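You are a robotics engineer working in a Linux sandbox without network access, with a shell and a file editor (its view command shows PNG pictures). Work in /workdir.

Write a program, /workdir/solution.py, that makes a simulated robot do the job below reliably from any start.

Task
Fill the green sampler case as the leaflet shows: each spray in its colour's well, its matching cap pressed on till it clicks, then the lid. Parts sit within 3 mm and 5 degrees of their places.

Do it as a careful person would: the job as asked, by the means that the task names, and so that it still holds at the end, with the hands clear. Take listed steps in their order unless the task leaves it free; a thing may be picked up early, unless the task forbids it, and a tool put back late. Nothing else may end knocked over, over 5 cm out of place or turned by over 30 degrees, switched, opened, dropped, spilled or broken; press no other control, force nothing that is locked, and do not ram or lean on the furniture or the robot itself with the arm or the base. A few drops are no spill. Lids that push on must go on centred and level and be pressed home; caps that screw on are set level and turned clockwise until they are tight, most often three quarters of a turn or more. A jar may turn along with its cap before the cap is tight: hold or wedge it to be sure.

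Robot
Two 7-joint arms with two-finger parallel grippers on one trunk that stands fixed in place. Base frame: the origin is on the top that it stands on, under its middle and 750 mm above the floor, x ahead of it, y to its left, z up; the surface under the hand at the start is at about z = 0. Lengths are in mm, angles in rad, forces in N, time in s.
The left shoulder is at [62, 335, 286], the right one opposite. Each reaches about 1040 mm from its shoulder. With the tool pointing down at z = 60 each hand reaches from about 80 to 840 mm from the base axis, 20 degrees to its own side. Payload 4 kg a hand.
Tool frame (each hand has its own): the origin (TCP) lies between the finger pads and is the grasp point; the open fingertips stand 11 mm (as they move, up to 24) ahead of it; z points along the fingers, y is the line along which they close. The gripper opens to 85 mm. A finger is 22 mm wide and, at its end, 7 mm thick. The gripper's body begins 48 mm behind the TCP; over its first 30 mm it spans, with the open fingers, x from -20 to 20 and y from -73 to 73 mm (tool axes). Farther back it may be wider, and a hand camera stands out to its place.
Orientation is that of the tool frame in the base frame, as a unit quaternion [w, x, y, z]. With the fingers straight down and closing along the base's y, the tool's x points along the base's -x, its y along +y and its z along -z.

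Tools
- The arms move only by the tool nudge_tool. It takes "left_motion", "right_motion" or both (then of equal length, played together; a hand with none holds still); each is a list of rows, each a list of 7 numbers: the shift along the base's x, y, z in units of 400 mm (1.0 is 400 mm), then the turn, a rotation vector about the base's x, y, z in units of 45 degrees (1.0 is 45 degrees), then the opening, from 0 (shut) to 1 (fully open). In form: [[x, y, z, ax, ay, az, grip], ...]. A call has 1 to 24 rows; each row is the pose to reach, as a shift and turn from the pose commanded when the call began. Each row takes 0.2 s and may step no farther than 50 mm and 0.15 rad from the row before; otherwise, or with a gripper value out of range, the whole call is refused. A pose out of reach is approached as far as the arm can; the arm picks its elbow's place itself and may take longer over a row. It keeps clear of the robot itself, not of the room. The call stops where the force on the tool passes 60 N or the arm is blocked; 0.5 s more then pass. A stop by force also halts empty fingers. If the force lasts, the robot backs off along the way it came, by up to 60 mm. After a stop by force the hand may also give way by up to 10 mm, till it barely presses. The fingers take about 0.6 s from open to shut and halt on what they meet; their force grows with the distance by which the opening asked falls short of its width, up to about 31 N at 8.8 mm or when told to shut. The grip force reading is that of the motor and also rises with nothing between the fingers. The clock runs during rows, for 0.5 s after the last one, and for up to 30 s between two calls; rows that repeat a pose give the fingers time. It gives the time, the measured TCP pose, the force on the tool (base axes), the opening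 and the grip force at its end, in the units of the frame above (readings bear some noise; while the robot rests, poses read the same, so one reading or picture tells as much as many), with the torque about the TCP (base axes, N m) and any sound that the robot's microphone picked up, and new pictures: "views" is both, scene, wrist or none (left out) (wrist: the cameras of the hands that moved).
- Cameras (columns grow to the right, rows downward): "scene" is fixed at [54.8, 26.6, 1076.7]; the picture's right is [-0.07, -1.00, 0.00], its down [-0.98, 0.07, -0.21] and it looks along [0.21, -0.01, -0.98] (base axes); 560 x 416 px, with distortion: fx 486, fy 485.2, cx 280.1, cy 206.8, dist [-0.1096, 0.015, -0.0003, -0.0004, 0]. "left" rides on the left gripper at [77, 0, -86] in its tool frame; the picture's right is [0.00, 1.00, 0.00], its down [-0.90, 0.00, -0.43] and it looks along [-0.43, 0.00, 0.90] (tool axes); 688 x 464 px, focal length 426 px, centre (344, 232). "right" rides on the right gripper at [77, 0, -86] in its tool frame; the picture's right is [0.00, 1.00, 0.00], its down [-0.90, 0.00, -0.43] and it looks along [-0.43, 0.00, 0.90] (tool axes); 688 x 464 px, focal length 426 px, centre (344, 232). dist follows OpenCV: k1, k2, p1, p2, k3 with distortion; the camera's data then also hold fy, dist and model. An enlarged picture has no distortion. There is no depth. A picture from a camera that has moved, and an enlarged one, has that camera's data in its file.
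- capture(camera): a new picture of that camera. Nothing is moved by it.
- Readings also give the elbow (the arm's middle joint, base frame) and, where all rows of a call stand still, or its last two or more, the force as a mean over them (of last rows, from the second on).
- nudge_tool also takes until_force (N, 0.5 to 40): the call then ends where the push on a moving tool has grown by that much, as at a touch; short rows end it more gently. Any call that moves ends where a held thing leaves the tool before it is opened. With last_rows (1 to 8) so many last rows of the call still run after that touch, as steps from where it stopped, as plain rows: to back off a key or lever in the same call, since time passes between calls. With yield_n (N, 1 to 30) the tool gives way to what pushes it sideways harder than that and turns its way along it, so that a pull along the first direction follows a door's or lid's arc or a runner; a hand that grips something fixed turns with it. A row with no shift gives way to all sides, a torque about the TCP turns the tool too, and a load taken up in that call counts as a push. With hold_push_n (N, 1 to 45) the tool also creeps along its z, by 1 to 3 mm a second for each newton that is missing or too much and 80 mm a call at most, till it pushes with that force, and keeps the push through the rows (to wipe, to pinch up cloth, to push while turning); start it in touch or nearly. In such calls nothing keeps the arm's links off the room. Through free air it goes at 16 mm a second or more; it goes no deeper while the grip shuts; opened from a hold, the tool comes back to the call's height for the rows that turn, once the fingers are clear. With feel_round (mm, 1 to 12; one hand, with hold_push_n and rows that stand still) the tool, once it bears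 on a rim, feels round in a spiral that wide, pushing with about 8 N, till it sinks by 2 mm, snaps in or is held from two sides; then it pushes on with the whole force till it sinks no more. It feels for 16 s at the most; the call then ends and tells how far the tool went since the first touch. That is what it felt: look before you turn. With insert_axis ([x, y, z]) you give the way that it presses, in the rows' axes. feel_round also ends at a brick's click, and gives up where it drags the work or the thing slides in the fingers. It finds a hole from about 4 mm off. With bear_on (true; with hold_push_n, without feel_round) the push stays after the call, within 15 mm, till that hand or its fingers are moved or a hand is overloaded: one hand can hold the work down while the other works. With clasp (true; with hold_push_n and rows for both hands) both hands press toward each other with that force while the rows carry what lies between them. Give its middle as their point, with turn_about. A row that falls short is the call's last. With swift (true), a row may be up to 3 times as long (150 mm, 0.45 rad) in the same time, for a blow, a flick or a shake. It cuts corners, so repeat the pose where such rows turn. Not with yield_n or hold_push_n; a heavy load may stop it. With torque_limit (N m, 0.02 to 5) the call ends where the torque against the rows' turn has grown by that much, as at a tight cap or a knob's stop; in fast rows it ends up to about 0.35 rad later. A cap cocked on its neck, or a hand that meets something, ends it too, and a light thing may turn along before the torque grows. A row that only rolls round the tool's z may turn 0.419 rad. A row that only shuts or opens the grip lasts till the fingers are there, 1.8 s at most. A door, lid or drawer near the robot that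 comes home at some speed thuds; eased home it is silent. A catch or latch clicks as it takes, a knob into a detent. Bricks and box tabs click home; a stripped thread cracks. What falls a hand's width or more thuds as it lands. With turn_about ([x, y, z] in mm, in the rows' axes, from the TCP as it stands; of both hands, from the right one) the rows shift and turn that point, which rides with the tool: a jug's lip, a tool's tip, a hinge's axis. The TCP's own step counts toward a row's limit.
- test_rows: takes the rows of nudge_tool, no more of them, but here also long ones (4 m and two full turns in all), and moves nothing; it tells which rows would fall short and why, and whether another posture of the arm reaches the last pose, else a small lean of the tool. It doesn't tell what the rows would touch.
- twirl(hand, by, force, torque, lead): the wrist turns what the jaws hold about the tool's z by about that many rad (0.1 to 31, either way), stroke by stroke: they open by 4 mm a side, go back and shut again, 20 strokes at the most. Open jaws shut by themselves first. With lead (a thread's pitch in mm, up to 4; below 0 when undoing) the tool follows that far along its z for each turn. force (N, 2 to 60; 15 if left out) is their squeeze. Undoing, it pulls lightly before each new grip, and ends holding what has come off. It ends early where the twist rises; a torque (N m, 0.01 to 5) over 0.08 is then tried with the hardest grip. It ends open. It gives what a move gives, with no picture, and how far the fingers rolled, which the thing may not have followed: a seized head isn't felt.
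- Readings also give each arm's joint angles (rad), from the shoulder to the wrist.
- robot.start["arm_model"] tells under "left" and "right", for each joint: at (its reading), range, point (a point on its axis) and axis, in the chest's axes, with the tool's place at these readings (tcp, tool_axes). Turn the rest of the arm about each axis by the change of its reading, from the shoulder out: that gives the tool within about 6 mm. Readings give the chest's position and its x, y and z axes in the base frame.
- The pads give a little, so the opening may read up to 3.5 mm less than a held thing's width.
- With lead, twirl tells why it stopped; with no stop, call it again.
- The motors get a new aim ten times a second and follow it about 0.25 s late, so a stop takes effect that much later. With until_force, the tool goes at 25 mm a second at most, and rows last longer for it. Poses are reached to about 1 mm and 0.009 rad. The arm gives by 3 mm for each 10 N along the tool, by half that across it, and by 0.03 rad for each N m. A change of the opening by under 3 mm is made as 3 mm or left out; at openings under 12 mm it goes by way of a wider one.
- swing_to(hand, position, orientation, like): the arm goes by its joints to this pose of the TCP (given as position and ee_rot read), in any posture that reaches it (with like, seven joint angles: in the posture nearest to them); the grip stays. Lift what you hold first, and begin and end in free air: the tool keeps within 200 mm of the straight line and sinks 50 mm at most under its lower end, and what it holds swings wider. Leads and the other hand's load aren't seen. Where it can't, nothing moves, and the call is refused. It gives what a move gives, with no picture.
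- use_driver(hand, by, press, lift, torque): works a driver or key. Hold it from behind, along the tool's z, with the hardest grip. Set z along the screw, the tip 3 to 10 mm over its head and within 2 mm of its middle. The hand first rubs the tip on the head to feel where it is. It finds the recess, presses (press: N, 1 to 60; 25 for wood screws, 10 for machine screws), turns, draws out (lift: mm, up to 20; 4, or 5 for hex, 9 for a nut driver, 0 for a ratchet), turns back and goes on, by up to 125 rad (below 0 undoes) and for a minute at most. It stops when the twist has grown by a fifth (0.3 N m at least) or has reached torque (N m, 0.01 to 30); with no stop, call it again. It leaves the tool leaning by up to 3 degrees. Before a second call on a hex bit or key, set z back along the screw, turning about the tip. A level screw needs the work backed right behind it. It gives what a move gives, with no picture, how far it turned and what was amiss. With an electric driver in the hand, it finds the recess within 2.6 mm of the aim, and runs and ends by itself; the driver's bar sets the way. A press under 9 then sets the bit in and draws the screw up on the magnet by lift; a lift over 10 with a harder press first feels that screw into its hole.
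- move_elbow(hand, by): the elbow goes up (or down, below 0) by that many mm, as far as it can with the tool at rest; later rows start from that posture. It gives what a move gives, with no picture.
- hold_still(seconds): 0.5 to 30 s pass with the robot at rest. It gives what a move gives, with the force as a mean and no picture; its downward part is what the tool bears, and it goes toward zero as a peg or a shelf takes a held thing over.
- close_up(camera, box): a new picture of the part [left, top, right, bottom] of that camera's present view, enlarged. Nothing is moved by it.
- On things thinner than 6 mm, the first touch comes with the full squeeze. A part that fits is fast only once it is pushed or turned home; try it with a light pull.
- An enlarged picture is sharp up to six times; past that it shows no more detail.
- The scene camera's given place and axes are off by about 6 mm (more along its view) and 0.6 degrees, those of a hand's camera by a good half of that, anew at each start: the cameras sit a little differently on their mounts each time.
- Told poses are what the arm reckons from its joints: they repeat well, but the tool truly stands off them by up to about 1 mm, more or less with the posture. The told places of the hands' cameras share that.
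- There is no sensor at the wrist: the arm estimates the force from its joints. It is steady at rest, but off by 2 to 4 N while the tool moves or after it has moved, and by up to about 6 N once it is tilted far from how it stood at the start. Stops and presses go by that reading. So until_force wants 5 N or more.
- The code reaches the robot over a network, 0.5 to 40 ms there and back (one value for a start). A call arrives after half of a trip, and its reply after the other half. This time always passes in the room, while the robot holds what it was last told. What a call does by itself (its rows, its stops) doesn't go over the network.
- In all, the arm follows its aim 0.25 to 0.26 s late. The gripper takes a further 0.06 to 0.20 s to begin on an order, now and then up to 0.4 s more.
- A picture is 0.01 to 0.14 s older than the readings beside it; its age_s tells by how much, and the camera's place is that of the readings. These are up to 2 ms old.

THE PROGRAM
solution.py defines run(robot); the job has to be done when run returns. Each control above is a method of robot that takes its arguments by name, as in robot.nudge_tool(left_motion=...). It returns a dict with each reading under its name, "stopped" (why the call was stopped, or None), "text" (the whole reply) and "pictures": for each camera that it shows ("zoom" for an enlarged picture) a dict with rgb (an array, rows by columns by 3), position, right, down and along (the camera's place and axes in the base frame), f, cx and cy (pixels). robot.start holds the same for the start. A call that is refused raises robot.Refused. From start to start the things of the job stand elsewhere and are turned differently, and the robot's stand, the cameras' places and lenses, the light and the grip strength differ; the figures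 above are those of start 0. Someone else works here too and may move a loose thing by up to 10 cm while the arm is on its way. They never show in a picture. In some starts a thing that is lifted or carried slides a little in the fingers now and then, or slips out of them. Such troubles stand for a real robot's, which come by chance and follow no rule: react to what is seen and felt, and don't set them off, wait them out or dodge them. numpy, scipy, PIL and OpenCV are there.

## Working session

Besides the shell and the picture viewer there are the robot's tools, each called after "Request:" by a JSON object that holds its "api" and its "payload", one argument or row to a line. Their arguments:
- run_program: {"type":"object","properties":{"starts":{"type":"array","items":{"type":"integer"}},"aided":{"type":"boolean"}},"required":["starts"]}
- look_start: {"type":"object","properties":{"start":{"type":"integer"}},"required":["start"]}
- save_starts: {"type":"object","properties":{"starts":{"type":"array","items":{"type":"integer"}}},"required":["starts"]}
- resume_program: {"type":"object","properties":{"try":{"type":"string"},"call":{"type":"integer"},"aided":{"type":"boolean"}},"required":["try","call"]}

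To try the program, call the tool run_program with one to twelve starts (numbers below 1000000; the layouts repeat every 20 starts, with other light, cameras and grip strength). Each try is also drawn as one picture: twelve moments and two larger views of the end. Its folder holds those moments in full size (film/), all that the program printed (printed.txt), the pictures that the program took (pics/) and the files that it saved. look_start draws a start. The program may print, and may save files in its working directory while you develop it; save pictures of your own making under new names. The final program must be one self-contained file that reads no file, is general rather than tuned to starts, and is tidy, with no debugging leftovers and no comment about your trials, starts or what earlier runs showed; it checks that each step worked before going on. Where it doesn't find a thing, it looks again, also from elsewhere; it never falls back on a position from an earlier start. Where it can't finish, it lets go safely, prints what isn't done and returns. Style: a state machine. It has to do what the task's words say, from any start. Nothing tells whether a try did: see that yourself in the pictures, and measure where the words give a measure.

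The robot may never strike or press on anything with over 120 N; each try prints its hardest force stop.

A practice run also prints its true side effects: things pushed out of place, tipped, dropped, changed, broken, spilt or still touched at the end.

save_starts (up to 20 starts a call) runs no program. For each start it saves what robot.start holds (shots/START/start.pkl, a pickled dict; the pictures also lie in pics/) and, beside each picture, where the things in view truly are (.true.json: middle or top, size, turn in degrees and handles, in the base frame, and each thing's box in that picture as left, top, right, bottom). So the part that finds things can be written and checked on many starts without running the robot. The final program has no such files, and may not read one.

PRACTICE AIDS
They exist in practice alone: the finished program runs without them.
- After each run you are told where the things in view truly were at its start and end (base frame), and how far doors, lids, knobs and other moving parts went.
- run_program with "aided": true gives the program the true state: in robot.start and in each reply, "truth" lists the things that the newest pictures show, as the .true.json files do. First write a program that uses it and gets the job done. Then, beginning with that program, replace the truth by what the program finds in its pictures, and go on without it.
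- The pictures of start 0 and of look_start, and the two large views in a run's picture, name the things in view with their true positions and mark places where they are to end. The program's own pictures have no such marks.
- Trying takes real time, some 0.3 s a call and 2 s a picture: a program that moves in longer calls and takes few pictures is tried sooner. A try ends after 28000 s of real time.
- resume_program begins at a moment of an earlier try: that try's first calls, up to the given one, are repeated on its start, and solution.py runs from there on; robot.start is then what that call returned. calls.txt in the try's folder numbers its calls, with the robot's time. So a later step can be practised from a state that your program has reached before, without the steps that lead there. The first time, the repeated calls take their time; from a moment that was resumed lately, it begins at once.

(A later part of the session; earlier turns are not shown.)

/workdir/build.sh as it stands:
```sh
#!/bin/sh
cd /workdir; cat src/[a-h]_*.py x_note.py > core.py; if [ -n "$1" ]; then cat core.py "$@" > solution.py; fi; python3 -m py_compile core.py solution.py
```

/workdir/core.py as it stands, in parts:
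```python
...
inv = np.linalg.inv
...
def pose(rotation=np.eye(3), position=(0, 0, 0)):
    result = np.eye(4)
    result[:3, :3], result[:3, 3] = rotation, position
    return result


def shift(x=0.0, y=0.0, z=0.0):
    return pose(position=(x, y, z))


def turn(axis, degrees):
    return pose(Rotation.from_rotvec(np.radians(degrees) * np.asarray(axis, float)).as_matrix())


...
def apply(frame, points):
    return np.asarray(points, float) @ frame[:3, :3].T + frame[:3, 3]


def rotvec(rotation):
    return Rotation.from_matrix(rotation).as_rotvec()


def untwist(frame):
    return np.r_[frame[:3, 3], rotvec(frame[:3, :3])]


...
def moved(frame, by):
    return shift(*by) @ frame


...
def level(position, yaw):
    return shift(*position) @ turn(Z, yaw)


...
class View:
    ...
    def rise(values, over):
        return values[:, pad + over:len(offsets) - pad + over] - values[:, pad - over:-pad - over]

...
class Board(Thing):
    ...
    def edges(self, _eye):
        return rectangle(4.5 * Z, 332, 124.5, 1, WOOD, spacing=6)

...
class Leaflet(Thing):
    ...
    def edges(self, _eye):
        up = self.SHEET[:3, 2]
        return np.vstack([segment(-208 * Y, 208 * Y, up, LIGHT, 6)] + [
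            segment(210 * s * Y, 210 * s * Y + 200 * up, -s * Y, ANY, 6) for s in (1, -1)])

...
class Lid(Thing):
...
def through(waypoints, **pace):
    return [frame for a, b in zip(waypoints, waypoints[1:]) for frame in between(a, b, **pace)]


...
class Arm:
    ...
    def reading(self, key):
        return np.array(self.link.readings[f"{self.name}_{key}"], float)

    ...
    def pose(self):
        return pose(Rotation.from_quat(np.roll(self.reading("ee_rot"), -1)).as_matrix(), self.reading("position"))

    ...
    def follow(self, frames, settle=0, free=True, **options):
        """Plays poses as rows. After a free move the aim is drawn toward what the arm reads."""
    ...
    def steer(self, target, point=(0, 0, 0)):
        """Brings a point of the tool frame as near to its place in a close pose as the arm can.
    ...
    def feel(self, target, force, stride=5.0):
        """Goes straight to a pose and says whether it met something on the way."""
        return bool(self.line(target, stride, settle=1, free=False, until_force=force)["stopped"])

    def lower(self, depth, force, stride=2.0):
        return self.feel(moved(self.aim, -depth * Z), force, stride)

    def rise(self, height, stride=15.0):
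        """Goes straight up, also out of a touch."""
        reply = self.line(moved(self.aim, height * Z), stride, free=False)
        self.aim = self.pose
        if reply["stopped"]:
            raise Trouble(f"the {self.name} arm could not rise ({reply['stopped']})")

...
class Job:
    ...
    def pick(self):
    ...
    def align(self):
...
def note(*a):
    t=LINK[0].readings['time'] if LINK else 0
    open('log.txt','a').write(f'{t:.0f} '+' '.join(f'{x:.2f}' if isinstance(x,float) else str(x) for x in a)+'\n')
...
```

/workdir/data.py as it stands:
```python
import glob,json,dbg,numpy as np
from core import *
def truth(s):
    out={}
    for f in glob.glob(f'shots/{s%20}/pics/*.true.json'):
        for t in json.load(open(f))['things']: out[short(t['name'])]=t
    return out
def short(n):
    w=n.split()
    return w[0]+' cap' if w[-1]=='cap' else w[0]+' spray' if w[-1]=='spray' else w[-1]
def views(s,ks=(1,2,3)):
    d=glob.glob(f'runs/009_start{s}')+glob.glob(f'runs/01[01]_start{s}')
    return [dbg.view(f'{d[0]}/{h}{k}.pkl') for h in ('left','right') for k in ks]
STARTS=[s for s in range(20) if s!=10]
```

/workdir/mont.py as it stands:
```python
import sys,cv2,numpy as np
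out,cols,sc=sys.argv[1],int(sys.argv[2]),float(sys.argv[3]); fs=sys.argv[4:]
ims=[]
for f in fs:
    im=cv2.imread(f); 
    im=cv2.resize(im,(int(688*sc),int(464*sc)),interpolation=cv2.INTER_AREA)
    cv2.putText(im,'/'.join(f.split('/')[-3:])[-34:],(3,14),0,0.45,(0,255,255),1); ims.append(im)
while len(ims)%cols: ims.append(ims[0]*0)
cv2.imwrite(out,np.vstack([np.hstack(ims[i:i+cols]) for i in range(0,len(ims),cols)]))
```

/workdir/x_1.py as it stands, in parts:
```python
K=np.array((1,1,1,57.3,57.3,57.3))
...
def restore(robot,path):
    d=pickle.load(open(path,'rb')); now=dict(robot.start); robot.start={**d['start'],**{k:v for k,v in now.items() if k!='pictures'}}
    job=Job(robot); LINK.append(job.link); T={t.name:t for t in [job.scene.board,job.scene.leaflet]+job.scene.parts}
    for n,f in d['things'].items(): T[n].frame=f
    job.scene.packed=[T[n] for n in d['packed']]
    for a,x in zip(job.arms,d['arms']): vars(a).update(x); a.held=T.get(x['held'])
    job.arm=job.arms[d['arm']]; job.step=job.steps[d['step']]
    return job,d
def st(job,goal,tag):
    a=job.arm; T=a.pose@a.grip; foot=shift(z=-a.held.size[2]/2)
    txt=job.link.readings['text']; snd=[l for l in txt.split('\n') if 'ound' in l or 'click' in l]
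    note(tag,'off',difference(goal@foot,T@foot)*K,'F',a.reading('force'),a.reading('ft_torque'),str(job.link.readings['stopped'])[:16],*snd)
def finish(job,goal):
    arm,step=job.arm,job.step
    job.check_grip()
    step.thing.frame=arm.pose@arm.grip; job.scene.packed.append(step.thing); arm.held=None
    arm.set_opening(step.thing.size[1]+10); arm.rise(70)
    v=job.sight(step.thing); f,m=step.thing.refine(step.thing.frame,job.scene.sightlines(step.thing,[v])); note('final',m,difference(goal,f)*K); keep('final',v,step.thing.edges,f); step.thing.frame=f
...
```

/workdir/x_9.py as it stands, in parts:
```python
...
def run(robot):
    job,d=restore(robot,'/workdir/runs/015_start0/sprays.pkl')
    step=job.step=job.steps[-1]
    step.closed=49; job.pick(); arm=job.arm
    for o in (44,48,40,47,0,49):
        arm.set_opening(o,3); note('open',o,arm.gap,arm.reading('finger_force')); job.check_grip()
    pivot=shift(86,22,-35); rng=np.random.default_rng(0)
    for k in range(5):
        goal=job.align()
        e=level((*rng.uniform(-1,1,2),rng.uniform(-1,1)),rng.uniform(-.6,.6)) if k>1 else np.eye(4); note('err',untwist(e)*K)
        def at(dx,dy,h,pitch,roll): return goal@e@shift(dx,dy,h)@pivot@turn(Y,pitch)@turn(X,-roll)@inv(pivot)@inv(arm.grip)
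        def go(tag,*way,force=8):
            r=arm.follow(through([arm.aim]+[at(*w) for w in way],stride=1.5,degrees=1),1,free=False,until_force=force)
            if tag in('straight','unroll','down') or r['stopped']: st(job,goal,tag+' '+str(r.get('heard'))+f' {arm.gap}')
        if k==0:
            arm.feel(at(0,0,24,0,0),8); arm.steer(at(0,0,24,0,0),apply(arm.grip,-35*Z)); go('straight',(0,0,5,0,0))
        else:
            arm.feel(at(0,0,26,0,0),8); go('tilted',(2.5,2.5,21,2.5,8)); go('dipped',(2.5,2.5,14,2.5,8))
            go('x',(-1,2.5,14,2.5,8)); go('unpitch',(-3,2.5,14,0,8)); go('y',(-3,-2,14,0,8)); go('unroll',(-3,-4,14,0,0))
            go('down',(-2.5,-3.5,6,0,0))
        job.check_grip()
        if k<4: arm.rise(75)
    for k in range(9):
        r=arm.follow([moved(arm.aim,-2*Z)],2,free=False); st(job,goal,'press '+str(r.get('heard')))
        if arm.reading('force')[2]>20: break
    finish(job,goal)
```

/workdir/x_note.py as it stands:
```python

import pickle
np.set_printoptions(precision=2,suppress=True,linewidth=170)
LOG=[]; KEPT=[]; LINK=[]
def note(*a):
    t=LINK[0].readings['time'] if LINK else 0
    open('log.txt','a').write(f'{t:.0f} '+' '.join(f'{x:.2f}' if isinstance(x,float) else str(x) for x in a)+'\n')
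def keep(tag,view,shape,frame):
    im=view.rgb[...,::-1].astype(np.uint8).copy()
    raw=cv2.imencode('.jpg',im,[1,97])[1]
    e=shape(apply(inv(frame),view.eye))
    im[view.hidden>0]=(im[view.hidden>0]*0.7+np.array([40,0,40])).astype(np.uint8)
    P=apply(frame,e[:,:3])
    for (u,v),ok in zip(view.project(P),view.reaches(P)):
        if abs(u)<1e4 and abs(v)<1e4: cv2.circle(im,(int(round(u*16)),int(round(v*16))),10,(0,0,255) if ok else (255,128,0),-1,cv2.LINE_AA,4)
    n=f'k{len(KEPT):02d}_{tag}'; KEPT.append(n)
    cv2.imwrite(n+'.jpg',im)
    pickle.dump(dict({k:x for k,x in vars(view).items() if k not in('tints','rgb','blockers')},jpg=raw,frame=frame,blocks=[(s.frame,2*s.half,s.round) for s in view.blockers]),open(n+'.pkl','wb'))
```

Request:
{"api": "resume_program", "payload": {
  "try": "015_start0",
  "call": 161
}}

```text
start 0: the program ran to its end; ended at 437 s after 109 calls; force stops 0; side effects: none; picture: runs/028_start0/film.png
truly, at the start (base frame, mm): sampler case middle [284.0, 73.0, 25.0], turned -162.0 degrees; foam insert middle [469.0, 359.0, 32.0], turned -129.0 degrees; sampler lid middle [417.0, -188.0, 44.0], turned -90.0 degrees; yellow sample spray middle [275.0, 202.0, 44.0], turned -90.0 degrees; pink sample spray middle [274.0, 346.0, 44.0], turned -90.0 degrees; purple sample spray middle [275.0, 154.0, 44.0], turned -90.0 degrees; blue sample spray middle [274.0, 298.0, 44.0], turned -90.0 degrees; orange sample spray middle [275.0, 250.0, 44.0], turned -90.0 degrees; yellow spray cap middle [361.0, -80.0, 18.0], turned -169.0 degrees; pink spray cap middle [226.0, -283.0, 18.0], turned 167.0 degrees; purple spray cap middle [175.0, -137.0, 8.0], turned -166.0 degrees; blue spray cap middle [364.0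, -289.0, 18.0], turned -174.0 degrees; orange spray cap middle [177.0, -55.0, 9.0], turned 172.0 degrees; sampler leaflet middle [622.0, 0.0, 133.0], turned -87.0 degrees; sampler kit board middle [333.0, 46.0, 11.0], turned -90.0 degrees
truly, at the end (base frame, mm): sampler case middle [280.0, 71.0, 25.0], turned -162.0 degrees; foam insert middle [280.0, 71.0, 35.0], turned -162.0 degrees; sampler lid middle [418.0, -189.0, 44.0], turned -89.0 degrees; yellow sample spray middle [340.0, 91.0, 67.0], turned -150.0 degrees; pink sample spray middle [309.0, 81.0, 67.0], turned 76.0 degrees; purple sample spray middle [279.0, 70.0, 67.0], turned -158.0 degrees; blue sample spray middle [249.0, 60.0, 67.0], turned 105.0 degrees; orange sample spray middle [218.0, 50.0, 67.0], turned 160.0 degrees; yellow spray cap middle [359.0, -80.0, 17.0], turned -170.0 degrees; pink spray cap middle [224.0, -282.0, 17.0], turned 168.0 degrees; purple spray cap middle [175.0, -137.0, 8.0], turned -166.0 degrees; blue spray cap middle [362.0, -289.0, 17.0], turned -174.0 degrees; orange spray cap middle [177.0, -55.0, 9.0], turned 172.0 degrees; sampler kit board middle [333.0, 46.0, 11.0], turned -90.0 degrees; sampler leaflet middle [622.0, 0.0, 133.0], turned -87.0 degrees
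```

```bash
cd /workdir && cut -c1-170 runs/028_start0/log.txt
```

```text
276 plan lid ['0.7l0', '0.7r0']
280 see lid 1.27 [ 0.46  0.74 -0.76  0.34 -0.3   0.13]
284 see lid 1.38 [-0.06 -0.1   0.04  0.02  0.14 -0.  ]
286 closed 49.60 2.8 [-0.3 -1.6  1.1]
288 grip 1.00 286 [0.6  0.16 0.   0.02 0.04 0.03] 49.60
290 open 44 48.90 15.5
290 grip 1.00 288 [-0.03  0.07  0.28 -0.01 -0.04 -0.02] 48.90
291 open 48 48.40 0.1
291 grip 0.14 259 [-4.25 -0.15 -3.92 -0.12 -4.89  0.86] 48.40
293 open 40 40.50 0.1
293 grip 0.33 285 [ 1.29 -1.13  7.8  -0.65  1.31 -0.66] 40.50
294 open 47 47.60 0.1
294 grip 0.30 325 [-1.45 -0.9   8.04 -0.56 -3.85  0.55] 47.60
296 open 0 0.00 24.9
296 grip 0.08 198 [-0.03  0.01  0.    0.    0.    0.06] 0.00
298 open 49 48.90 0.1
298 grip 0.26 345 [-0.41  0.07  3.15  0.02 -0.89  0.15] 48.90
306 see insert 1.25 [-0.53 -0.13  0.14  0.11  0.25  0.05]
308 grip 0.04 354 [ 0.61 -0.13  1.13 -0.06 -1.35 -0.25] 48.90
308 err [0. 0. 0. 0. 0. 0.]
317 straight None 48.9 off [-0.38  0.32  5.35 -0.14  0.31  0.31] F [ 0.  -0.1  2.4] [ 0.06 -0.02  0.32] None
317 grip 0.20 358 [-1.93 -0.06  2.02 -0.03  1.7   0.11] 48.90
325 see insert 1.25 [-0.    0.14  0.04  0.15  0.   -0.  ]
327 grip 0.08 354 [-0.76 -0.1  -0.72 -0.05  0.59 -0.17] 48.90
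327 err [0. 0. 0. 0. 0. 0.]
342 unroll None 48.9 off [ 1.38  5.18 14.21  0.16  0.31 -0.24] F [-0.5 -0.4  0.7] [0.06 0.08 0.21] None
344 down None 48.9 off [ 1.38  4.98  5.81  0.16  0.31 -0.24] F [-0.3 -0.2  1.7] [0.14 0.1  0.3 ] None
344 grip 0.31 334 [-0.9  -0.27 -3.54 -0.15  0.54 -0.18] 48.90
351 see insert 1.25 [-0.02 -0.24 -0.14 -0.04 -0.    0.02]
354 grip 0.09 349 [-2.47 -0.54  3.34 -0.21 -1.91 -1.46] 48.90
354 err [ 0.27 -0.46 -0.92  0.    0.   -0.58]
368 unroll None 48.9 off [ 1.34  4.96 13.41 -0.16  0.   -0.59] F [ 0.5 -0.2  1.2] [0.13 0.26 0.21] None
370 down None 48.9 off [ 0.71  4.81  4.82 -0.06  0.01 -0.47] F [-1.4 -0.2  1.6] [ 0.11 -0.17  0.22] None
370 grip 0.32 301 [-0.34  0.51 -9.66  0.3  -0.06 -0.4 ] 48.90
378 see insert 1.20 [-0.07 -0.04  0.23  0.01 -0.   -0.02]
380 grip 0.17 323 [-2.05 -0.77  6.75 -0.45  1.9  -0.26] 48.90
380 err [0.63 0.83 0.21 0.   0.   0.28]
395 unroll None 48.9 off [ 1.34  3.63 14.47  0.04  0.22  0.38] F [ 0.3 -0.2  2.4] [0.09 0.16 0.22] None
397 down None 48.9 off [0.84 3.03 6.37 0.04 0.22 0.38] F [-0.9 -0.6  1.8] [0.23 0.15 0.25] None
397 grip 0.33 310 [ 0.62  0.12 -3.99  0.06  2.65  0.13] 48.90
404 see insert 1.19 [ 0.01  0.14 -0.46  0.04  0.06  0.  ]
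407 grip 0.15 331 [ 2.35 -0.55  5.06 -0.33  1.9  -0.04] 48.90
407 err [ 0.09  0.87  0.63  0.    0.   -0.6 ]
421 unroll None 48.9 off [ 2.48  3.69 14.56 -0.08 -0.24 -0.69] F [ 0.3 -0.9  1.2] [0.18 0.27 0.18] None
423 down None 48.9 off [ 2.46  3.36  6.47  0.04 -0.22 -0.69] F [-1.   0.2  0.8] [0.04 0.05 0.31] None
423 grip 0.31 307 [ 0.71  0.29 -6.96  0.17 -0.7  -0.62] 48.90
425 press None off [ 2.55  2.5  11.42 -0.01  0.46 -0.03] F [-0.5 -0.6  1.6] [0.18 0.05 0.27] None
426 press None off [ 2.55  2.4   9.52 -0.01  0.46 -0.03] F [-0.1 -0.4  0.8] [0.08 0.11 0.18] None
427 press None off [ 1.65  2.5   7.52 -0.01  0.46 -0.03] F [-0.6 -0.6  1.2] [0.17 0.07 0.19] None
428 press None off [ 1.45  2.6   5.32 -0.01  0.46 -0.03] F [ 0.5 -0.1  1.4] [0.13 0.15 0.25] None
429 press None off [ 2.55  2.7   3.52 -0.01  0.46 -0.03] F [-1.2  0.2  0.9] [ 0.02 -0.03  0.23] None
430 press None off [ 2.55  2.8   1.32 -0.01  0.46 -0.03] F [-0.1 -0.1  1. ] [ 0.1  -0.06  0.2 ] None
431 press None off [ 2.65  2.7  -0.68 -0.01  0.46 -0.03] F [-0.2  0.4  1.6] [0.02 0.02 0.19] None
432 press None off [ 2.55  2.7  -2.48 -0.01  0.46 -0.03] F [-0.7  0.1  1.7] [0.05 0.07 0.19] None
434 press None off [ 2.55  2.7  -4.68 -0.01  0.46 -0.03] F [-1.2 -0.1  1.2] [ 0.07 -0.03  0.18] None
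434 grip 0.34 282 [ 0.72  0.08 -5.88  0.04  0.78 -0.12] 48.90
437 final 0.09 [ 3.36  0.6   0.9   0.09  0.57 -1.85]
```

```bash
cd /workdir && sed -i 's/step.closed=49/step.closed=46/; /for o in (44,48/,+1d' x_9.py && ./build.sh x_1.py x_9.py
```

```text
(no output)
```

Request:
{"api": "resume_program", "payload": {
  "try": "015_start0",
  "call": 161
}}

```text
start 0: the program ran to its end; ended at 428 s after 97 calls; force stops 0; side effects: none; picture: runs/029_start0/film.png
truly, at the start (base frame, mm): sampler case middle [284.0, 73.0, 25.0], turned -162.0 degrees; foam insert middle [469.0, 359.0, 32.0], turned -129.0 degrees; sampler lid middle [417.0, -188.0, 44.0], turned -90.0 degrees; yellow sample spray middle [275.0, 202.0, 44.0], turned -90.0 degrees; pink sample spray middle [274.0, 346.0, 44.0], turned -90.0 degrees; purple sample spray middle [275.0, 154.0, 44.0], turned -90.0 degrees; blue sample spray middle [274.0, 298.0, 44.0], turned -90.0 degrees; orange sample spray middle [275.0, 250.0, 44.0], turned -90.0 degrees; yellow spray cap middle [361.0, -80.0, 18.0], turned -169.0 degrees; pink spray cap middle [226.0, -283.0, 18.0], turned 167.0 degrees; purple spray cap middle [175.0, -137.0, 8.0], turned -166.0 degrees; blue spray cap middle [364.0, -289.0, 18.0], turned -174.0 degrees; orange spray cap middle [177.0, -55.0, 9.0], turned 172.0 degrees; sampler leaflet middle [622.0, 0.0, 133.0], turned -87.0 degrees; sampler kit board middle [333.0, 46.0, 11.0], turned -90.0 degrees
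truly, at the end (base frame, mm): sampler case middle [278.0, 61.0, 25.0], turned -162.0 degrees; foam insert middle [278.0, 60.0, 35.0], turned -162.0 degrees; sampler lid middle [278.0, 43.0, 89.0], turned -165.0 degrees; yellow spray cap middle [359.0, -80.0, 17.0], turned -170.0 degrees; pink spray cap middle [224.0, -282.0, 17.0], turned 168.0 degrees; purple spray cap middle [175.0, -137.0, 8.0], turned -166.0 degrees; blue spray cap middle [362.0, -289.0, 17.0], turned -174.0 degrees; orange spray cap middle [177.0, -55.0, 9.0], turned 172.0 degrees; sampler kit board middle [333.0, 46.0, 11.0], turned -90.0 degrees; sampler leaflet middle [622.0, 0.0, 133.0], turned -87.0 degrees
```

```bash
cd /workdir && cut -c1-170 runs/029_start0/log.txt
```

```text
276 plan lid ['0.7l0', '0.7r0']
280 see lid 1.27 [ 0.47  0.74 -0.76  0.34 -0.32  0.13]
284 see lid 1.37 [-0.01 -0.22  0.16  0.02  0.15 -0.  ]
286 closed 49.10 9.5 [ 0.4 -1.8  1.9]
288 grip 1.00 289 [ 0.06 -0.17  0.2  -0.11 -0.01  0.09] 49.10
297 see insert 1.18 [-0.22 -0.42 -0.03  0.12  0.09  0.04]
299 grip 1.00 289 [ 0.06  0.   -0.05  0.01  0.01  0.03] 49.10
299 err [0. 0. 0. 0. 0. 0.]
308 straight None 49.1 off [ 0.03 -0.54  4.67 -0.17 -0.09 -0.14] F [ 1.  -0.6 -0.4] [0.32 0.23 0.24] None
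308 grip 1.00 289 [-0.03 -0.   -0.03  0.04 -0.06 -0.  ] 49.10
316 see insert 1.17 [-0.06 -0.   -0.02 -0.15 -0.05 -0.12]
318 grip 1.00 290 [ 0.08 -0.01  0.    0.02  0.03  0.02] 49.10
318 err [0. 0. 0. 0. 0. 0.]
333 unroll None 49.1 off [-1.85 -5.13 14.61 -0.33  0.1   0.3 ] F [-1.1  1.1  1.1] [0.21 0.01 0.25] None
335 down None 49.1 off [-1.54 -3.77  6.01  0.05 -0.07  0.19] F [-0.4 -0.7 -0.2] [0.19 0.13 0.3 ] None
335 grip 1.00 289 [-0.02 -0.01 -0.03  0.02 -0.03 -0.01] 49.10
342 see insert 1.18 [-1.56 -3.45  0.11  0.03 -0.01  0.2 ]
345 grip 1.00 290 [ 0.09 -0.    0.01  0.01  0.04  0.03] 49.10
345 err [ 0.27 -0.46 -0.92  0.    0.   -0.58]
359 unroll None 49.1 off [-1.14 -5.07 13.22 -0.09 -0.31 -0.61] F [ 0.3 -0.1  0.4] [0.14 0.04 0.1 ] None
361 down None 49.1 off [-0.64 -4.97  5.32 -0.09 -0.31 -0.61] F [-0.1 -0.4  0.1] [ 0.44 -0.08  0.24] None
361 grip 1.00 290 [-0.02 -0.01 -0.03  0.02 -0.04 -0.01] 49.10
369 see insert 1.16 [-1.24 -4.35 -0.12  0.08  0.   -0.62]
371 grip 1.00 290 [0.08 0.   0.01 0.01 0.04 0.02] 49.10
371 err [0.63 0.83 0.21 0.   0.   0.28]
386 unroll None 49.1 off [-1.35 -3.77 14.77 -0.05  0.18  0.46] F [-0.6  0.   1.8] [ 0.16 -0.08  0.24] None
387 down None 49.1 off [-0.99 -3.49  8.07 -0.07  0.29  0.46] F [-1.2  0.2  5.7] [ 0.26 -0.08  0.18] None
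387 grip 1.00 289 [-0.12 -0.   -0.14  0.03 -0.38 -0.07] 49.10
395 see insert 1.16 [ 0.45 -1.15 -0.07 -0.02  0.04  0.54]
397 grip 1.00 290 [ 0.07 -0.01  0.09  0.02  0.01  0.02] 49.10
397 err [ 0.09  0.87  0.63  0.    0.   -0.6 ]
411 unroll None 49.1 off [-1.98 -3.86 14.98 -0.12 -0.02 -0.72] F [-0.3  0.5  1.8] [0.31 0.13 0.29] None
413 down None 49.1 off [-1.31 -4.08  9.18 -0.14  0.09 -0.72] F [-1.   0.4  5.8] [0.32 0.13 0.24] None
413 grip 1.00 290 [-0.05 -0.01 -0.12  0.01 -0.2  -0.05] 49.10
415 press None off [-1.26 -4.    7.    0.03 -0.08 -0.67] F [-1.   0.1  5.2] [0.51 0.15 0.3 ] None
416 press None off [-1.14 -3.84  5.1  -0.09 -0.1  -0.67] F [-1.3 -1.3  5.5] [0.54 0.08 0.29] None
417 press None off [-1.08 -3.97  3.8   0.14 -0.07 -0.67] F [-1.3 -0.2  7. ] [0.49 0.   0.3 ] None
418 press None off [-0.86 -3.9   2.1   0.03 -0.08 -0.67] F [-1.7 -1.3  9.7] [0.53 0.02 0.27] None
419 press None off [-0.75 -3.95  1.    0.16 -0.18 -0.67] F [-0.4 -0.2 10.8] [ 0.55 -0.1   0.26] None
420 press None off [-0.52 -4.08 -0.7   0.04 -0.2  -0.67] F [-0.9  0.6 12. ] [ 0.36 -0.02  0.29] None
422 press None off [-0.31 -4.22 -2.5   0.1  -0.54 -0.67] F [ 0.1  0.9 12. ] [0.29 0.15 0.22] None
423 press None off [-0.31 -4.32 -4.6   0.1  -0.54 -0.67] F [-0.7  1.1 12.4] [0.25 0.02 0.25] None
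424 press None off [-0.31 -4.22 -6.6   0.1  -0.54 -0.67] F [-0.7  0.6 12.4] [0.31 0.01 0.33] None
424 grip 1.00 233 [ 0.23 -0.06 -7.24 -0.07  0.44 -0.03] 49.10
428 final 0.24 [-3.67  3.36  1.08  2.04 -2.25 -2.79]
```

```bash
cd /workdir && cat > x_9.py <<'EOF'
Lid.held_edges=lambda self,eye,gap: self.edges(eye)*np.r_[1,min(1,(gap+0.3)/50),np.ones(8)]
def run(robot):
    job,d=restore(robot,'/workdir/runs/015_start0/sprays.pkl')
    step=job.step=job.steps[-1]
    step.closed=46; job.pick(); arm=job.arm
    for k,err in enumerate([(0,1,0),(0,-1,0),(0,1.7,0),(0,-1.7,0),(1.2,0,0),(-1.2,0,0),(2,0,0),(-2,0,0),(0,0,.7),(0,0,-.7),(0,0,0),(0,0,0)]):
        goal=job.align()
        e=level((err[0],err[1],0),err[2])
        def at(h): return goal@e@shift(0,0,h)@inv(arm.grip)
        def off(tag): 
            T=inv(goal)@arm.pose@arm.grip; note(tag,err,'rim',apply(T,-35*Z)+35*Z,'rot',np.degrees(rotvec(T[:3,:3])),arm.reading('force'),str(job.link.readings['stopped'])[:14])
        arm.feel(at(23),8); arm.steer(at(23),apply(arm.grip,-35*Z)); off('above')
        arm.lower(17,6,1.5); off('down')
        if k<11: arm.rise(75)
    for k in range(9):
        r=arm.follow([moved(arm.aim,-2*Z)],2,free=False); st(job,goal,'press '+str(r.get('heard')))
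        if arm.reading('force')[2]>10: break
    finish(job,goal)
EOF
./build.sh x_1.py x_9.py
```

```text
(no output)
```

Request:
{"api": "resume_program", "payload": {
  "try": "015_start0",
  "call": 161
}}

```text
start 0: the program ran to its end; ended at 514 s after 155 calls; force stops 0; side effects: none; picture: runs/030_start0/film.png
truly, at the start (base frame, mm): sampler case middle [284.0, 73.0, 25.0], turned -162.0 degrees; foam insert middle [469.0, 359.0, 32.0], turned -129.0 degrees; sampler lid middle [417.0, -188.0, 44.0], turned -90.0 degrees; yellow sample spray middle [275.0, 202.0, 44.0], turned -90.0 degrees; pink sample spray middle [274.0, 346.0, 44.0], turned -90.0 degrees; purple sample spray middle [275.0, 154.0, 44.0], turned -90.0 degrees; blue sample spray middle [274.0, 298.0, 44.0], turned -90.0 degrees; orange sample spray middle [275.0, 250.0, 44.0], turned -90.0 degrees; yellow spray cap middle [361.0, -80.0, 18.0], turned -169.0 degrees; pink spray cap middle [226.0, -283.0, 18.0], turned 167.0 degrees; purple spray cap middle [175.0, -137.0, 8.0], turned -166.0 degrees; blue spray cap middle [364.0, -289.0, 18.0], turned -174.0 degrees; orange spray cap middle [177.0, -55.0, 9.0], turned 172.0 degrees; sampler leaflet middle [622.0, 0.0, 133.0], turned -87.0 degrees; sampler kit board middle [333.0, 46.0, 11.0], turned -90.0 degrees
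truly, at the end (base frame, mm): sampler case middle [280.0, 72.0, 25.0], turned -161.0 degrees; sampler lid middle [279.0, 72.0, 76.0], turned 19.0 degrees; yellow spray cap middle [359.0, -80.0, 17.0], turned -170.0 degrees; pink spray cap middle [224.0, -282.0, 17.0], turned 168.0 degrees; purple spray cap middle [175.0, -137.0, 8.0], turned -166.0 degrees; blue spray cap middle [362.0, -289.0, 17.0], turned -174.0 degrees; orange spray cap middle [177.0, -55.0, 9.0], turned 172.0 degrees; sampler kit board middle [333.0, 46.0, 11.0], turned -90.0 degrees; sampler leaflet middle [622.0, 0.0, 133.0], turned -87.0 degrees
```

```bash
cd /workdir && grep -v ' grip ' runs/030_start0/log.txt | cut -c1-170 
```

```text
276 plan lid ['0.7l0', '0.7r0']
280 see lid 1.26 [ 0.43  0.73 -0.76  0.33 -0.25  0.13]
284 see lid 1.61 [-0.06 -0.13  0.06  0.04  0.13 -0.  ]
286 closed 49.10 9.2 [ 0.  -0.6  1.5]
296 see insert 1.14 [-0.53 -0.25  0.3   0.23  0.23  0.04]
304 above (0, 1, 0) rim [ 0.31  0.67 23.84] rot [ 0.55 -0.01  0.17] [ 0.6  0.  -0.5] None
308 down (0, 1, 0) rim [0.29 0.41 5.84] rot [ 0.55 -0.01  0.17] [ 0.  -0.7  0.6] None
315 see insert 1.14 [-0.13  0.44 -0.15  0.02  0.05  0.13]
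323 above (0, -1, 0) rim [ 0.08 -0.92 23.58] rot [ 0.09 -0.12  0.03] [-0.4  0.4  0.1] None
326 down (0, -1, 0) rim [-0.01 -0.67 14.58] rot [ 0.1  -0.01  0.03] [-0.9 -0.7  1.6] stopped in row
333 see insert 1.15 [ 0.22 -0.01 -0.07 -0.01 -0.03  0.02]
339 above (0, 1.7, 0) rim [-0.03  1.76 23.09] rot [ 0.41 -0.2   0.  ] [-0.8 -0.1  0.3] None
342 down (0, 1.7, 0) rim [ 0.03  2.56 15.39] rot [0.44 0.03 0.  ] [-0.5 -0.1  1.4] stopped in row
349 see insert 1.14 [ 0.31  0.1   0.34 -0.03 -0.01  0.01]
357 above (0, -1.7, 0) rim [-0.12 -1.68 22.62] rot [ 0.12 -0.02 -0.01] [-0.3  0.1  0.4] None
359 down (0, -1.7, 0) rim [-0.4  -0.73 20.12] rot [ 0.26  0.08 -0.12] [ 0.2 -0.8  1.4] stopped in row
366 see insert 1.15 [-0.29  0.1  -0.54 -0.01  0.04 -0.02]
374 above (1.2, 0, 0) rim [ 1.65 -0.47 22.89] rot [ 0.1  -0.84  0.01] [-1.1 -0.4  0. ] None
377 down (1.2, 0, 0) rim [ 0.81  0.17 14.39] rot [ 0.23 -0.74 -0.11] [-0.6  0.3  3.8] stopped in row
384 see insert 1.18 [ 0.38  0.04  0.28  0.02 -0.01 -0.03]
392 above (-1.2, 0, 0) rim [-0.75 -0.25 24.49] rot [ 0.64 -0.32  0.01] [-0.1 -0.7  0.4] None
396 down (-1.2, 0, 0) rim [-0.74 -0.15  7.09] rot [ 0.53 -0.3   0.01] [-1.5 -0.9  1.4] None
403 see insert 1.16 [ 0.1   0.52 -0.12 -0.04  0.01 -0.02]
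411 above (2, 0, 0) rim [ 1.57 -0.76 22.99] rot [-1.33 -0.01  0.06] [-0.2 -0.5  0.5] None
414 down (2, 0, 0) rim [ 0.99 -0.05  5.79] rot [-1.22 -0.03  0.06] [-0.3 -1.  -0.3] None
422 see insert 1.18 [-0.4   0.38  0.13  0.01 -0.01  0.06]
427 above (-2, 0, 0) rim [-1.95 -0.04 22.94] rot [0.11 0.   0.  ] [-1.  -0.3 -0.1] None
430 down (-2, 0, 0) rim [-2.14  0.48  5.84] rot [0.11 0.   0.  ] [ 0.6 -0.6  0.3] None
437 see insert 1.17 [-0.01  0.15  0.3   0.04  0.04 -0.02]
446 above (0, 0, 0.7) rim [ 0.    0.09 23.29] rot [0.7  0.32 0.81] [-0.4  0.6  0.3] None
448 down (0, 0, 0.7) rim [ 0.43  0.32 13.59] rot [0.68 0.2  0.81] [ 0.5 -0.3  2.1] stopped in row
456 see insert 1.18 [-0.22 -0.14 -0.21 -0.06 -0.01  0.16]
464 above (0, 0, -0.7) rim [-0.17 -0.46 22.21] rot [-0.36 -0.72 -0.74] [-0.5 -1.6  0.2] None
467 down (0, 0, -0.7) rim [-0.3   0.49  9.01] rot [-0.22 -0.63 -0.74] [-0.7  0.2  3.8] stopped in row
474 see insert 1.21 [ 0.39  0.31  0.51  0.11  0.02 -0.07]
482 above (0, 0, 0) rim [ 0.57 -0.58 22.67] rot [-0.49 -0.77  0.26] [ 0.2 -0.8 -0.4] None
485 down (0, 0, 0) rim [-0.12 -0.26 13.67] rot [-0.37 -0.79  0.15] [0.1 0.  3.7] stopped in row
492 see insert 1.20 [-0.02 -0.12 -0.71 -0.12 -0.02  0.11]
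500 above (0, 0, 0) rim [ 0.04  0.11 23.12] rot [-0.2   1.21  0.04] [-0.2 -1.2 -0.4] None
503 down (0, 0, 0) rim [-0.77  0.15  6.12] rot [-0.09  1.2   0.04] [-0.8 -0.4 -0.6] None
504 press None off [ 0.77  0.26  4.32  0.58 -1.09  0.04] F [-0.6 -0.6  0.4] [0.1  0.06 0.22] None
505 press None off [ 0.77  0.06  2.22  0.58 -1.09  0.04] F [-0.3 -0.8  0.4] [0.23 0.08 0.26] None
506 press None off [ 0.14 -0.39  0.41  0.54 -0.86  0.15] F [-0.5 -0.3  1.5] [0.12 0.01 0.28] None
507 press None off [ 0.44 -0.09 -0.69  0.54 -0.86  0.15] F [ 1.8 -0.4  3. ] [0.12 0.06 0.31] None
508 press None off [ 0.6  -0.26 -1.08  0.56 -0.97  0.15] F [0.1 0.3 8.1] [0.18 0.04 0.28] None
510 press None off [ 0.76 -0.44 -1.18  0.58 -1.09  0.15] F [-0.2  0.8 11. ] [0.24 0.01 0.28] None
514 final 1.40 [-1.06 -0.31 -0.28  0.18 -0.04  0.1 ]
```

```bash
cd /workdir && cat > x_9.py <<'EOF'
Lid.held_edges=lambda self,eye,gap: self.edges(eye)*np.r_[1,min(1,(gap+0.3)/50),np.ones(8)]
def run(robot):
    job,d=restore(robot,'/workdir/runs/015_start0/sprays.pkl')
    step=job.step=job.steps[-1]
    step.closed=46; job.pick(); arm=job.arm
    rng=np.random.default_rng(3)
    for k in range(12):
        goal=job.align(); s=np.array((1,1,1))*(1,-1)[k%2]; s[2]=1
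        pivot=shift(*((86,22,-35)*s))
        e=level((*rng.uniform(-1.2,1.2,2),rng.uniform(-1.2,1.2)),rng.uniform(-.6,.6))
        def at(dx,dy,h,pitch,roll): return goal@e@shift(*((dx,dy,h)*s))@pivot@turn(Y,pitch*s[0])@turn(X,-roll*s[0])@inv(pivot)@inv(arm.grip)
        def go(tag,*way,force=8):
            r=arm.follow(through([arm.aim]+[at(*w) for w in way],stride=1.5,degrees=1),1,free=False,until_force=force)
            T=inv(goal)@arm.pose@arm.grip
            note(tag,untwist(e)[[0,1,2,5]]*K[[0,1,2,5]],'rim',apply(T,-35*Z)+35*Z,arm.reading('force'),str(job.link.readings['stopped'])[:14])
        arm.feel(at(0,0,26,0,0),8)
        go('all',(2.5,2.5,20,3,10),(2.5,2.5,11.5,3,10),(-1,2.5,11.5,3,10),(-2.5,2.5,11.5,0,10),(-2.5,-1.5,11.5,0,10),(-3,-4,11.5,0,0),(-3.5,-4.5,9,0,0),(-3,-4,4,0,0))
        if k<11: arm.rise(75)
    arm.lower(10,8,1.5); st(job,goal,'down')
    finish(job,goal)
EOF
./build.sh x_1.py x_9.py
```

```text
(no output)
```

Request:
{"api": "resume_program", "payload": {
  "try": "015_start0",
  "call": 161
}}

```text
start 0: the program ran to its end; ended at 575 s after 135 calls; force stops 0; side effects: none; picture: runs/031_start0/film.png
truly, at the start (base frame, mm): sampler case middle [284.0, 73.0, 25.0], turned -162.0 degrees; foam insert middle [469.0, 359.0, 32.0], turned -129.0 degrees; sampler lid middle [417.0, -188.0, 44.0], turned -90.0 degrees; yellow sample spray middle [275.0, 202.0, 44.0], turned -90.0 degrees; pink sample spray middle [274.0, 346.0, 44.0], turned -90.0 degrees; purple sample spray middle [275.0, 154.0, 44.0], turned -90.0 degrees; blue sample spray middle [274.0, 298.0, 44.0], turned -90.0 degrees; orange sample spray middle [275.0, 250.0, 44.0], turned -90.0 degrees; yellow spray cap middle [361.0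, -80.0, 18.0], turned -169.0 degrees; pink spray cap middle [226.0, -283.0, 18.0], turned 167.0 degrees; purple spray cap middle [175.0, -137.0, 8.0], turned -166.0 degrees; blue spray cap middle [364.0, -289.0, 18.0], turned -174.0 degrees; orange spray cap middle [177.0, -55.0, 9.0], turned 172.0 degrees; sampler leaflet middle [622.0, 0.0, 133.0], turned -87.0 degrees; sampler kit board middle [333.0, 46.0, 11.0], turned -90.0 degrees
truly, at the end (base frame, mm): sampler case middle [282.0, 61.0, 25.0], turned -161.0 degrees; sampler lid middle [281.0, 60.0, 76.0], turned 19.0 degrees; yellow spray cap middle [359.0, -80.0, 17.0], turned -170.0 degrees; pink spray cap middle [224.0, -282.0, 17.0], turned 168.0 degrees; purple spray cap middle [175.0, -137.0, 8.0], turned -166.0 degrees; blue spray cap middle [362.0, -289.0, 17.0], turned -174.0 degrees; orange spray cap middle [177.0, -55.0, 9.0], turned 172.0 degrees; sampler kit board middle [333.0, 46.0, 11.0], turned -90.0 degrees; sampler leaflet middle [622.0, 0.0, 133.0], turned -87.0 degrees
```

```bash
cd /workdir && grep -v ' grip ' runs/031_start0/log.txt | cut -c1-170 
```

```text
276 plan lid ['0.7l0', '0.7r0']
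280 see lid 1.26 [ 0.44  0.8  -0.74  0.34 -0.23  0.13]
284 see lid 1.61 [ 0.   -0.23 -0.03  0.03  0.09 -0.01]
288 closed 49.10 8.8 [-0.2 -0.4  1.7]
298 see insert 1.19 [-0.34 -0.5  -0.07  0.01  0.04  0.04]
314 all [-0.99 -0.63  0.72  0.1 ] rim [-3.98 -5.17  4.59] [-1.  -0.2  0.3] None
321 see insert 1.14 [-2.2  -5.44  0.26 -0.03 -0.02  0.1 ]
337 all [-0.97 -0.16 -0.05 -0.41] rim [2.66 3.96 3.87] [-0.2 -0.4 -0.7] None
345 see insert 1.11 [ 0.31  4.59 -0.13  0.09  0.04 -0.45]
360 all [ 0.56 -0.93 -0.26  0.02] rim [-1.66 -5.26  3.62] [-0.1 -0.3  0.4] None
373 see insert 1.19 [-0.45 -4.88  0.67  0.23  0.18  0.03]
388 all [-0.17  0.21  0.57  0.55] rim [2.39 4.45 5.31] [-0.6 -0.4  0.7] None
396 see insert 1.21 [-0.8  -4.43 -0.49 -0.13  0.06  0.72]
411 all [-0.52  0.36  0.47 -0.25] rim [-3.34 -3.61  4.01] [-0.9 -0.3  0.7] None
418 see insert 1.17 [ 1.77  4.92  0.14  0.07 -0.01 -0.49]
434 all [-1.2   1.14 -0.48 -0.22] rim [1.86 5.25 3.28] [-0.3  0.3  0.2] None
442 see insert 1.21 [-0.08 -4.99 -0.08 -0.   -0.05  0.07]
458 all [ 0.94  0.2  -0.07  0.33] rim [-2.62 -4.41  3.54] [-0.6 -0.5  0.1] None
465 see insert 1.18 [ 1.13  5.1   0.06 -0.12 -0.01  0.05]
481 all [-1.13  0.5  -0.3  -0.49] rim [1.9  4.82 4.17] [-1.7 -0.7  1.2] None
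488 see insert 1.19 [-0.14 -4.73  0.11  0.12  0.   -0.15]
504 all [ 0.39  1.04 -0.7   0.16] rim [-3.19 -2.7   3.76] [ 0.4 -0.6  0.2] None
511 see insert 1.18 [ 1.94  3.85 -0.12 -0.03 -0.02  0.11]
527 all [-0.48  0.58  0.53 -0.34] rim [2.42 5.28 4.87] [-1.9  1.   0.2] None
534 see insert 1.20 [-0.25 -4.87 -0.02  0.03  0.02 -0.14]
550 all [0.79 0.38 0.44 0.38] rim [-2.35 -4.34  5.  ] [1.5 0.1 0.4] None
557 see insert 1.17 [ 0.23  4.79 -0.21 -0.12 -0.03  0.46]
570 all [-0.17  0.62  0.91 -0.48] rim [ 2.27  2.65 18.14] [-0.8  1.5  3.3] stopped in row
572 down off [-0.94 -3.49 17.66 -7.22 -2.38 -0.15] F [ 0.6  0.4 -0.1] [ 0.17  0.3  -0.07] stopped in row 4
575 final 1.33 [-2.16 -5.29  3.47 -1.09  3.25 -0.09]
```

```bash
cd /workdir && tail -9 runs/031_start0/log.txt | cut -c1-170; tail -16 runs/031_start0/calls.txt;  python3 mont.py my/m.png 3 0.6 $(ls runs/031_start0/k*.jpg | tail -6)
```

```text
534 see insert 1.20 [-0.25 -4.87 -0.02  0.03  0.02 -0.14]
537 grip 1.00 322 [ 0.15 -0.01  5.17  0.04 -0.04 -0.03] 49.10
550 all [0.79 0.38 0.44 0.38] rim [-2.35 -4.34  5.  ] [1.5 0.1 0.4] None
557 see insert 1.17 [ 0.23  4.79 -0.21 -0.12 -0.03  0.46]
560 grip 1.00 322 [-0.02 -0.02  0.    0.04  0.    0.  ] 49.10
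570 all [-0.17  0.62  0.91 -0.48] rim [ 2.27  2.65 18.14] [-0.8  1.5  3.3] stopped in row
572 down off [-0.94 -3.49 17.66 -7.22 -2.38 -0.15] F [ 0.6  0.4 -0.1] [ 0.17  0.3  -0.07] stopped in row 4
572 grip 1.00 355 [ 0.28  0.02  7.06 -0.05  0.04 -0.09] 49.10
575 final 1.33 [-2.16 -5.29  3.47 -1.09  3.25 -0.09]
281 549.9 s nudge_tool
282 551.8 s nudge_tool
283 554.3 s nudge_tool
284 554.3 s close_up
285 557.2 s nudge_tool
286 557.2 s close_up
287 559.7 s nudge_tool
288 559.8 s capture
289 562.6 s nudge_tool
290 568.0 s nudge_tool
291 570.5 s nudge_tool
292 571.9 s nudge_tool
293 571.9 s capture
294 573.0 s nudge_tool
295 574.9 s nudge_tool
296 574.9 s close_up
```

View /workdir/my/m.png

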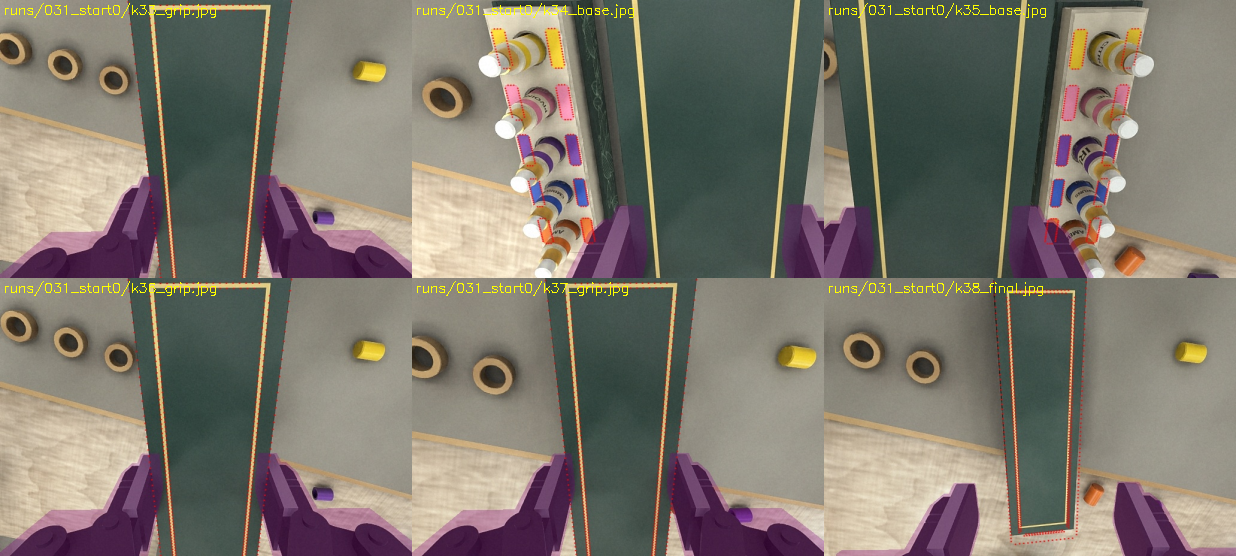

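```bash
cd /workdir && cat dbg.py fake.py t_plan.py; ls runs/0{17,18,19,20,21,22,23,24,25,26}_start0/k*_grip.pkl runs/017_start0/k*_end.pkl | tr '\n' ' '
```

```text
import pickle,cv2,numpy as np
def load(f): return pickle.load(open(f,'rb'))
def draw(view,items,k=1,gamma=1.0):
    "items: (shape, frame, bgr)"
    from core import apply,inv
    im=(255*(view.rgb[...,::-1]/255)**gamma).astype(np.uint8)
    im[view.hidden>0]=(im[view.hidden>0]*0.6+np.array([60,0,60])).astype(np.uint8)
    im=cv2.resize(im,None,fx=k,fy=k,interpolation=cv2.INTER_CUBIC)
    for shape,T,col in items:
        e=shape(apply(inv(T),view.eye)); 
        for u,v in (view.project(apply(T,e[:,:3]))+.5)*k-.5:
            if abs(u)<1e4 and abs(v)<1e4: cv2.circle(im,(int(round(u*16)),int(round(v*16))),12,col,-1,cv2.LINE_AA,4)
    return im
def tile(ims,cols,out):
    h=max(i.shape[0] for i in ims); w=max(i.shape[1] for i in ims)
    ims=[cv2.copyMakeBorder(i,0,h-i.shape[0],0,w-i.shape[1],0) for i in ims]
    while len(ims)%cols: ims.append(ims[0]*0)
    cv2.imwrite(out,np.vstack([np.hstack(ims[i:i+cols]) for i in range(0,len(ims),cols)]))
def view(f):
    from core import View,tints
    d=load(f); v=View.__new__(View); v.__dict__.update(d); v.blockers=d.get("blockers",[]); v.rgb=v.rgb.astype(np.float32); v.tints=tints(cv2.GaussianBlur(v.rgb,(0,0),0.8)); return v
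def kview(f):
    from core import View,tints,Solid
    d=load(f); v=View.__new__(View); v.__dict__.update(d); v.rgb=cv2.imdecode(d['jpg'],1)[...,::-1].astype(np.float32); v.tints=tints(cv2.GaussianBlur(v.rgb,(0,0),0.8))
    v.blockers=[Solid(*b) for b in d['blocks']]; return v
from data import *
import core,pickle
class Fake:
    class Refused(Exception): pass
    def __init__(s,n): s.start=pickle.load(open(f'shots/{n}/start.pkl','rb'))
def job_for(n):
    job=Job(Fake(n)); f=pickle.load(open(f'my/found{n}.pkl','rb'))
    for t in [job.scene.board,job.scene.leaflet]+job.scene.parts: t.frame=f[t.name]
    return job
from fake import *
import sys,time
core.note=lambda *a:None
for n in [int(a) for a in sys.argv[1:]] or STARTS:
    job=job_for(n); sc=job.scene; line=f'{n}:'; t0=time.time()
    for a in job.arms: job.link.readings[a.name+'_position']=[330,470*a.side,330]
    for step in job.steps:
        job.step=step; th=step.thing; out=[]
        for flip in ((0,180) if isinstance(th,Cap) else (0,)):
            th.frame=th.frame@turn(X,flip); p=job.plan()
            out.append('--' if p is None else f'{p[0].name[0]}{angle(-p[1][:3,2],Z):.0f}'+('d' if p[1][2,0]>.01 else ''))
        line+=' '+'/'.join(out); th.frame=step.goals()[0]
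    print(line,round(time.time()-t0),flush=True)
runs/017_start0/k00_end.pkl runs/017_start0/k01_end.pkl runs/017_start0/k02_end.pkl runs/017_start0/k03_end.pkl runs/017_start0/k04_end.pkl runs/018_start0/k00_grip.pkl runs/019_start0/k00_grip.pkl runs/021_start0/k00_grip.pkl runs/021_start0/k02_grip.pkl runs/021_start0/k03_grip.pkl runs/023_start0/k00_grip.pkl runs/023_start0/k02_grip.pkl runs/023_start0/k03_grip.pkl runs/024_start0/k00_grip.pkl runs/024_start0/k02_grip.pkl runs/025_start0/k00_grip.pkl runs/025_start0/k02_grip.pkl runs/025_start0/k09_grip.pkl runs/026_start0/k02_grip.pkl runs/026_start0/k05_grip.pkl runs/026_start0/k11_grip.pkl runs/026_start0/k14_grip.pkl runs/026_start0/k20_grip.pkl runs/026_start0/k23_grip.pkl ls: cannot access 'runs/017_start0/k*_grip.pkl': No such file or directory
ls: cannot access 'runs/020_start0/k*_grip.pkl': No such file or directory
ls: cannot access 'runs/022_start0/k*_grip.pkl': No such file or directory
```

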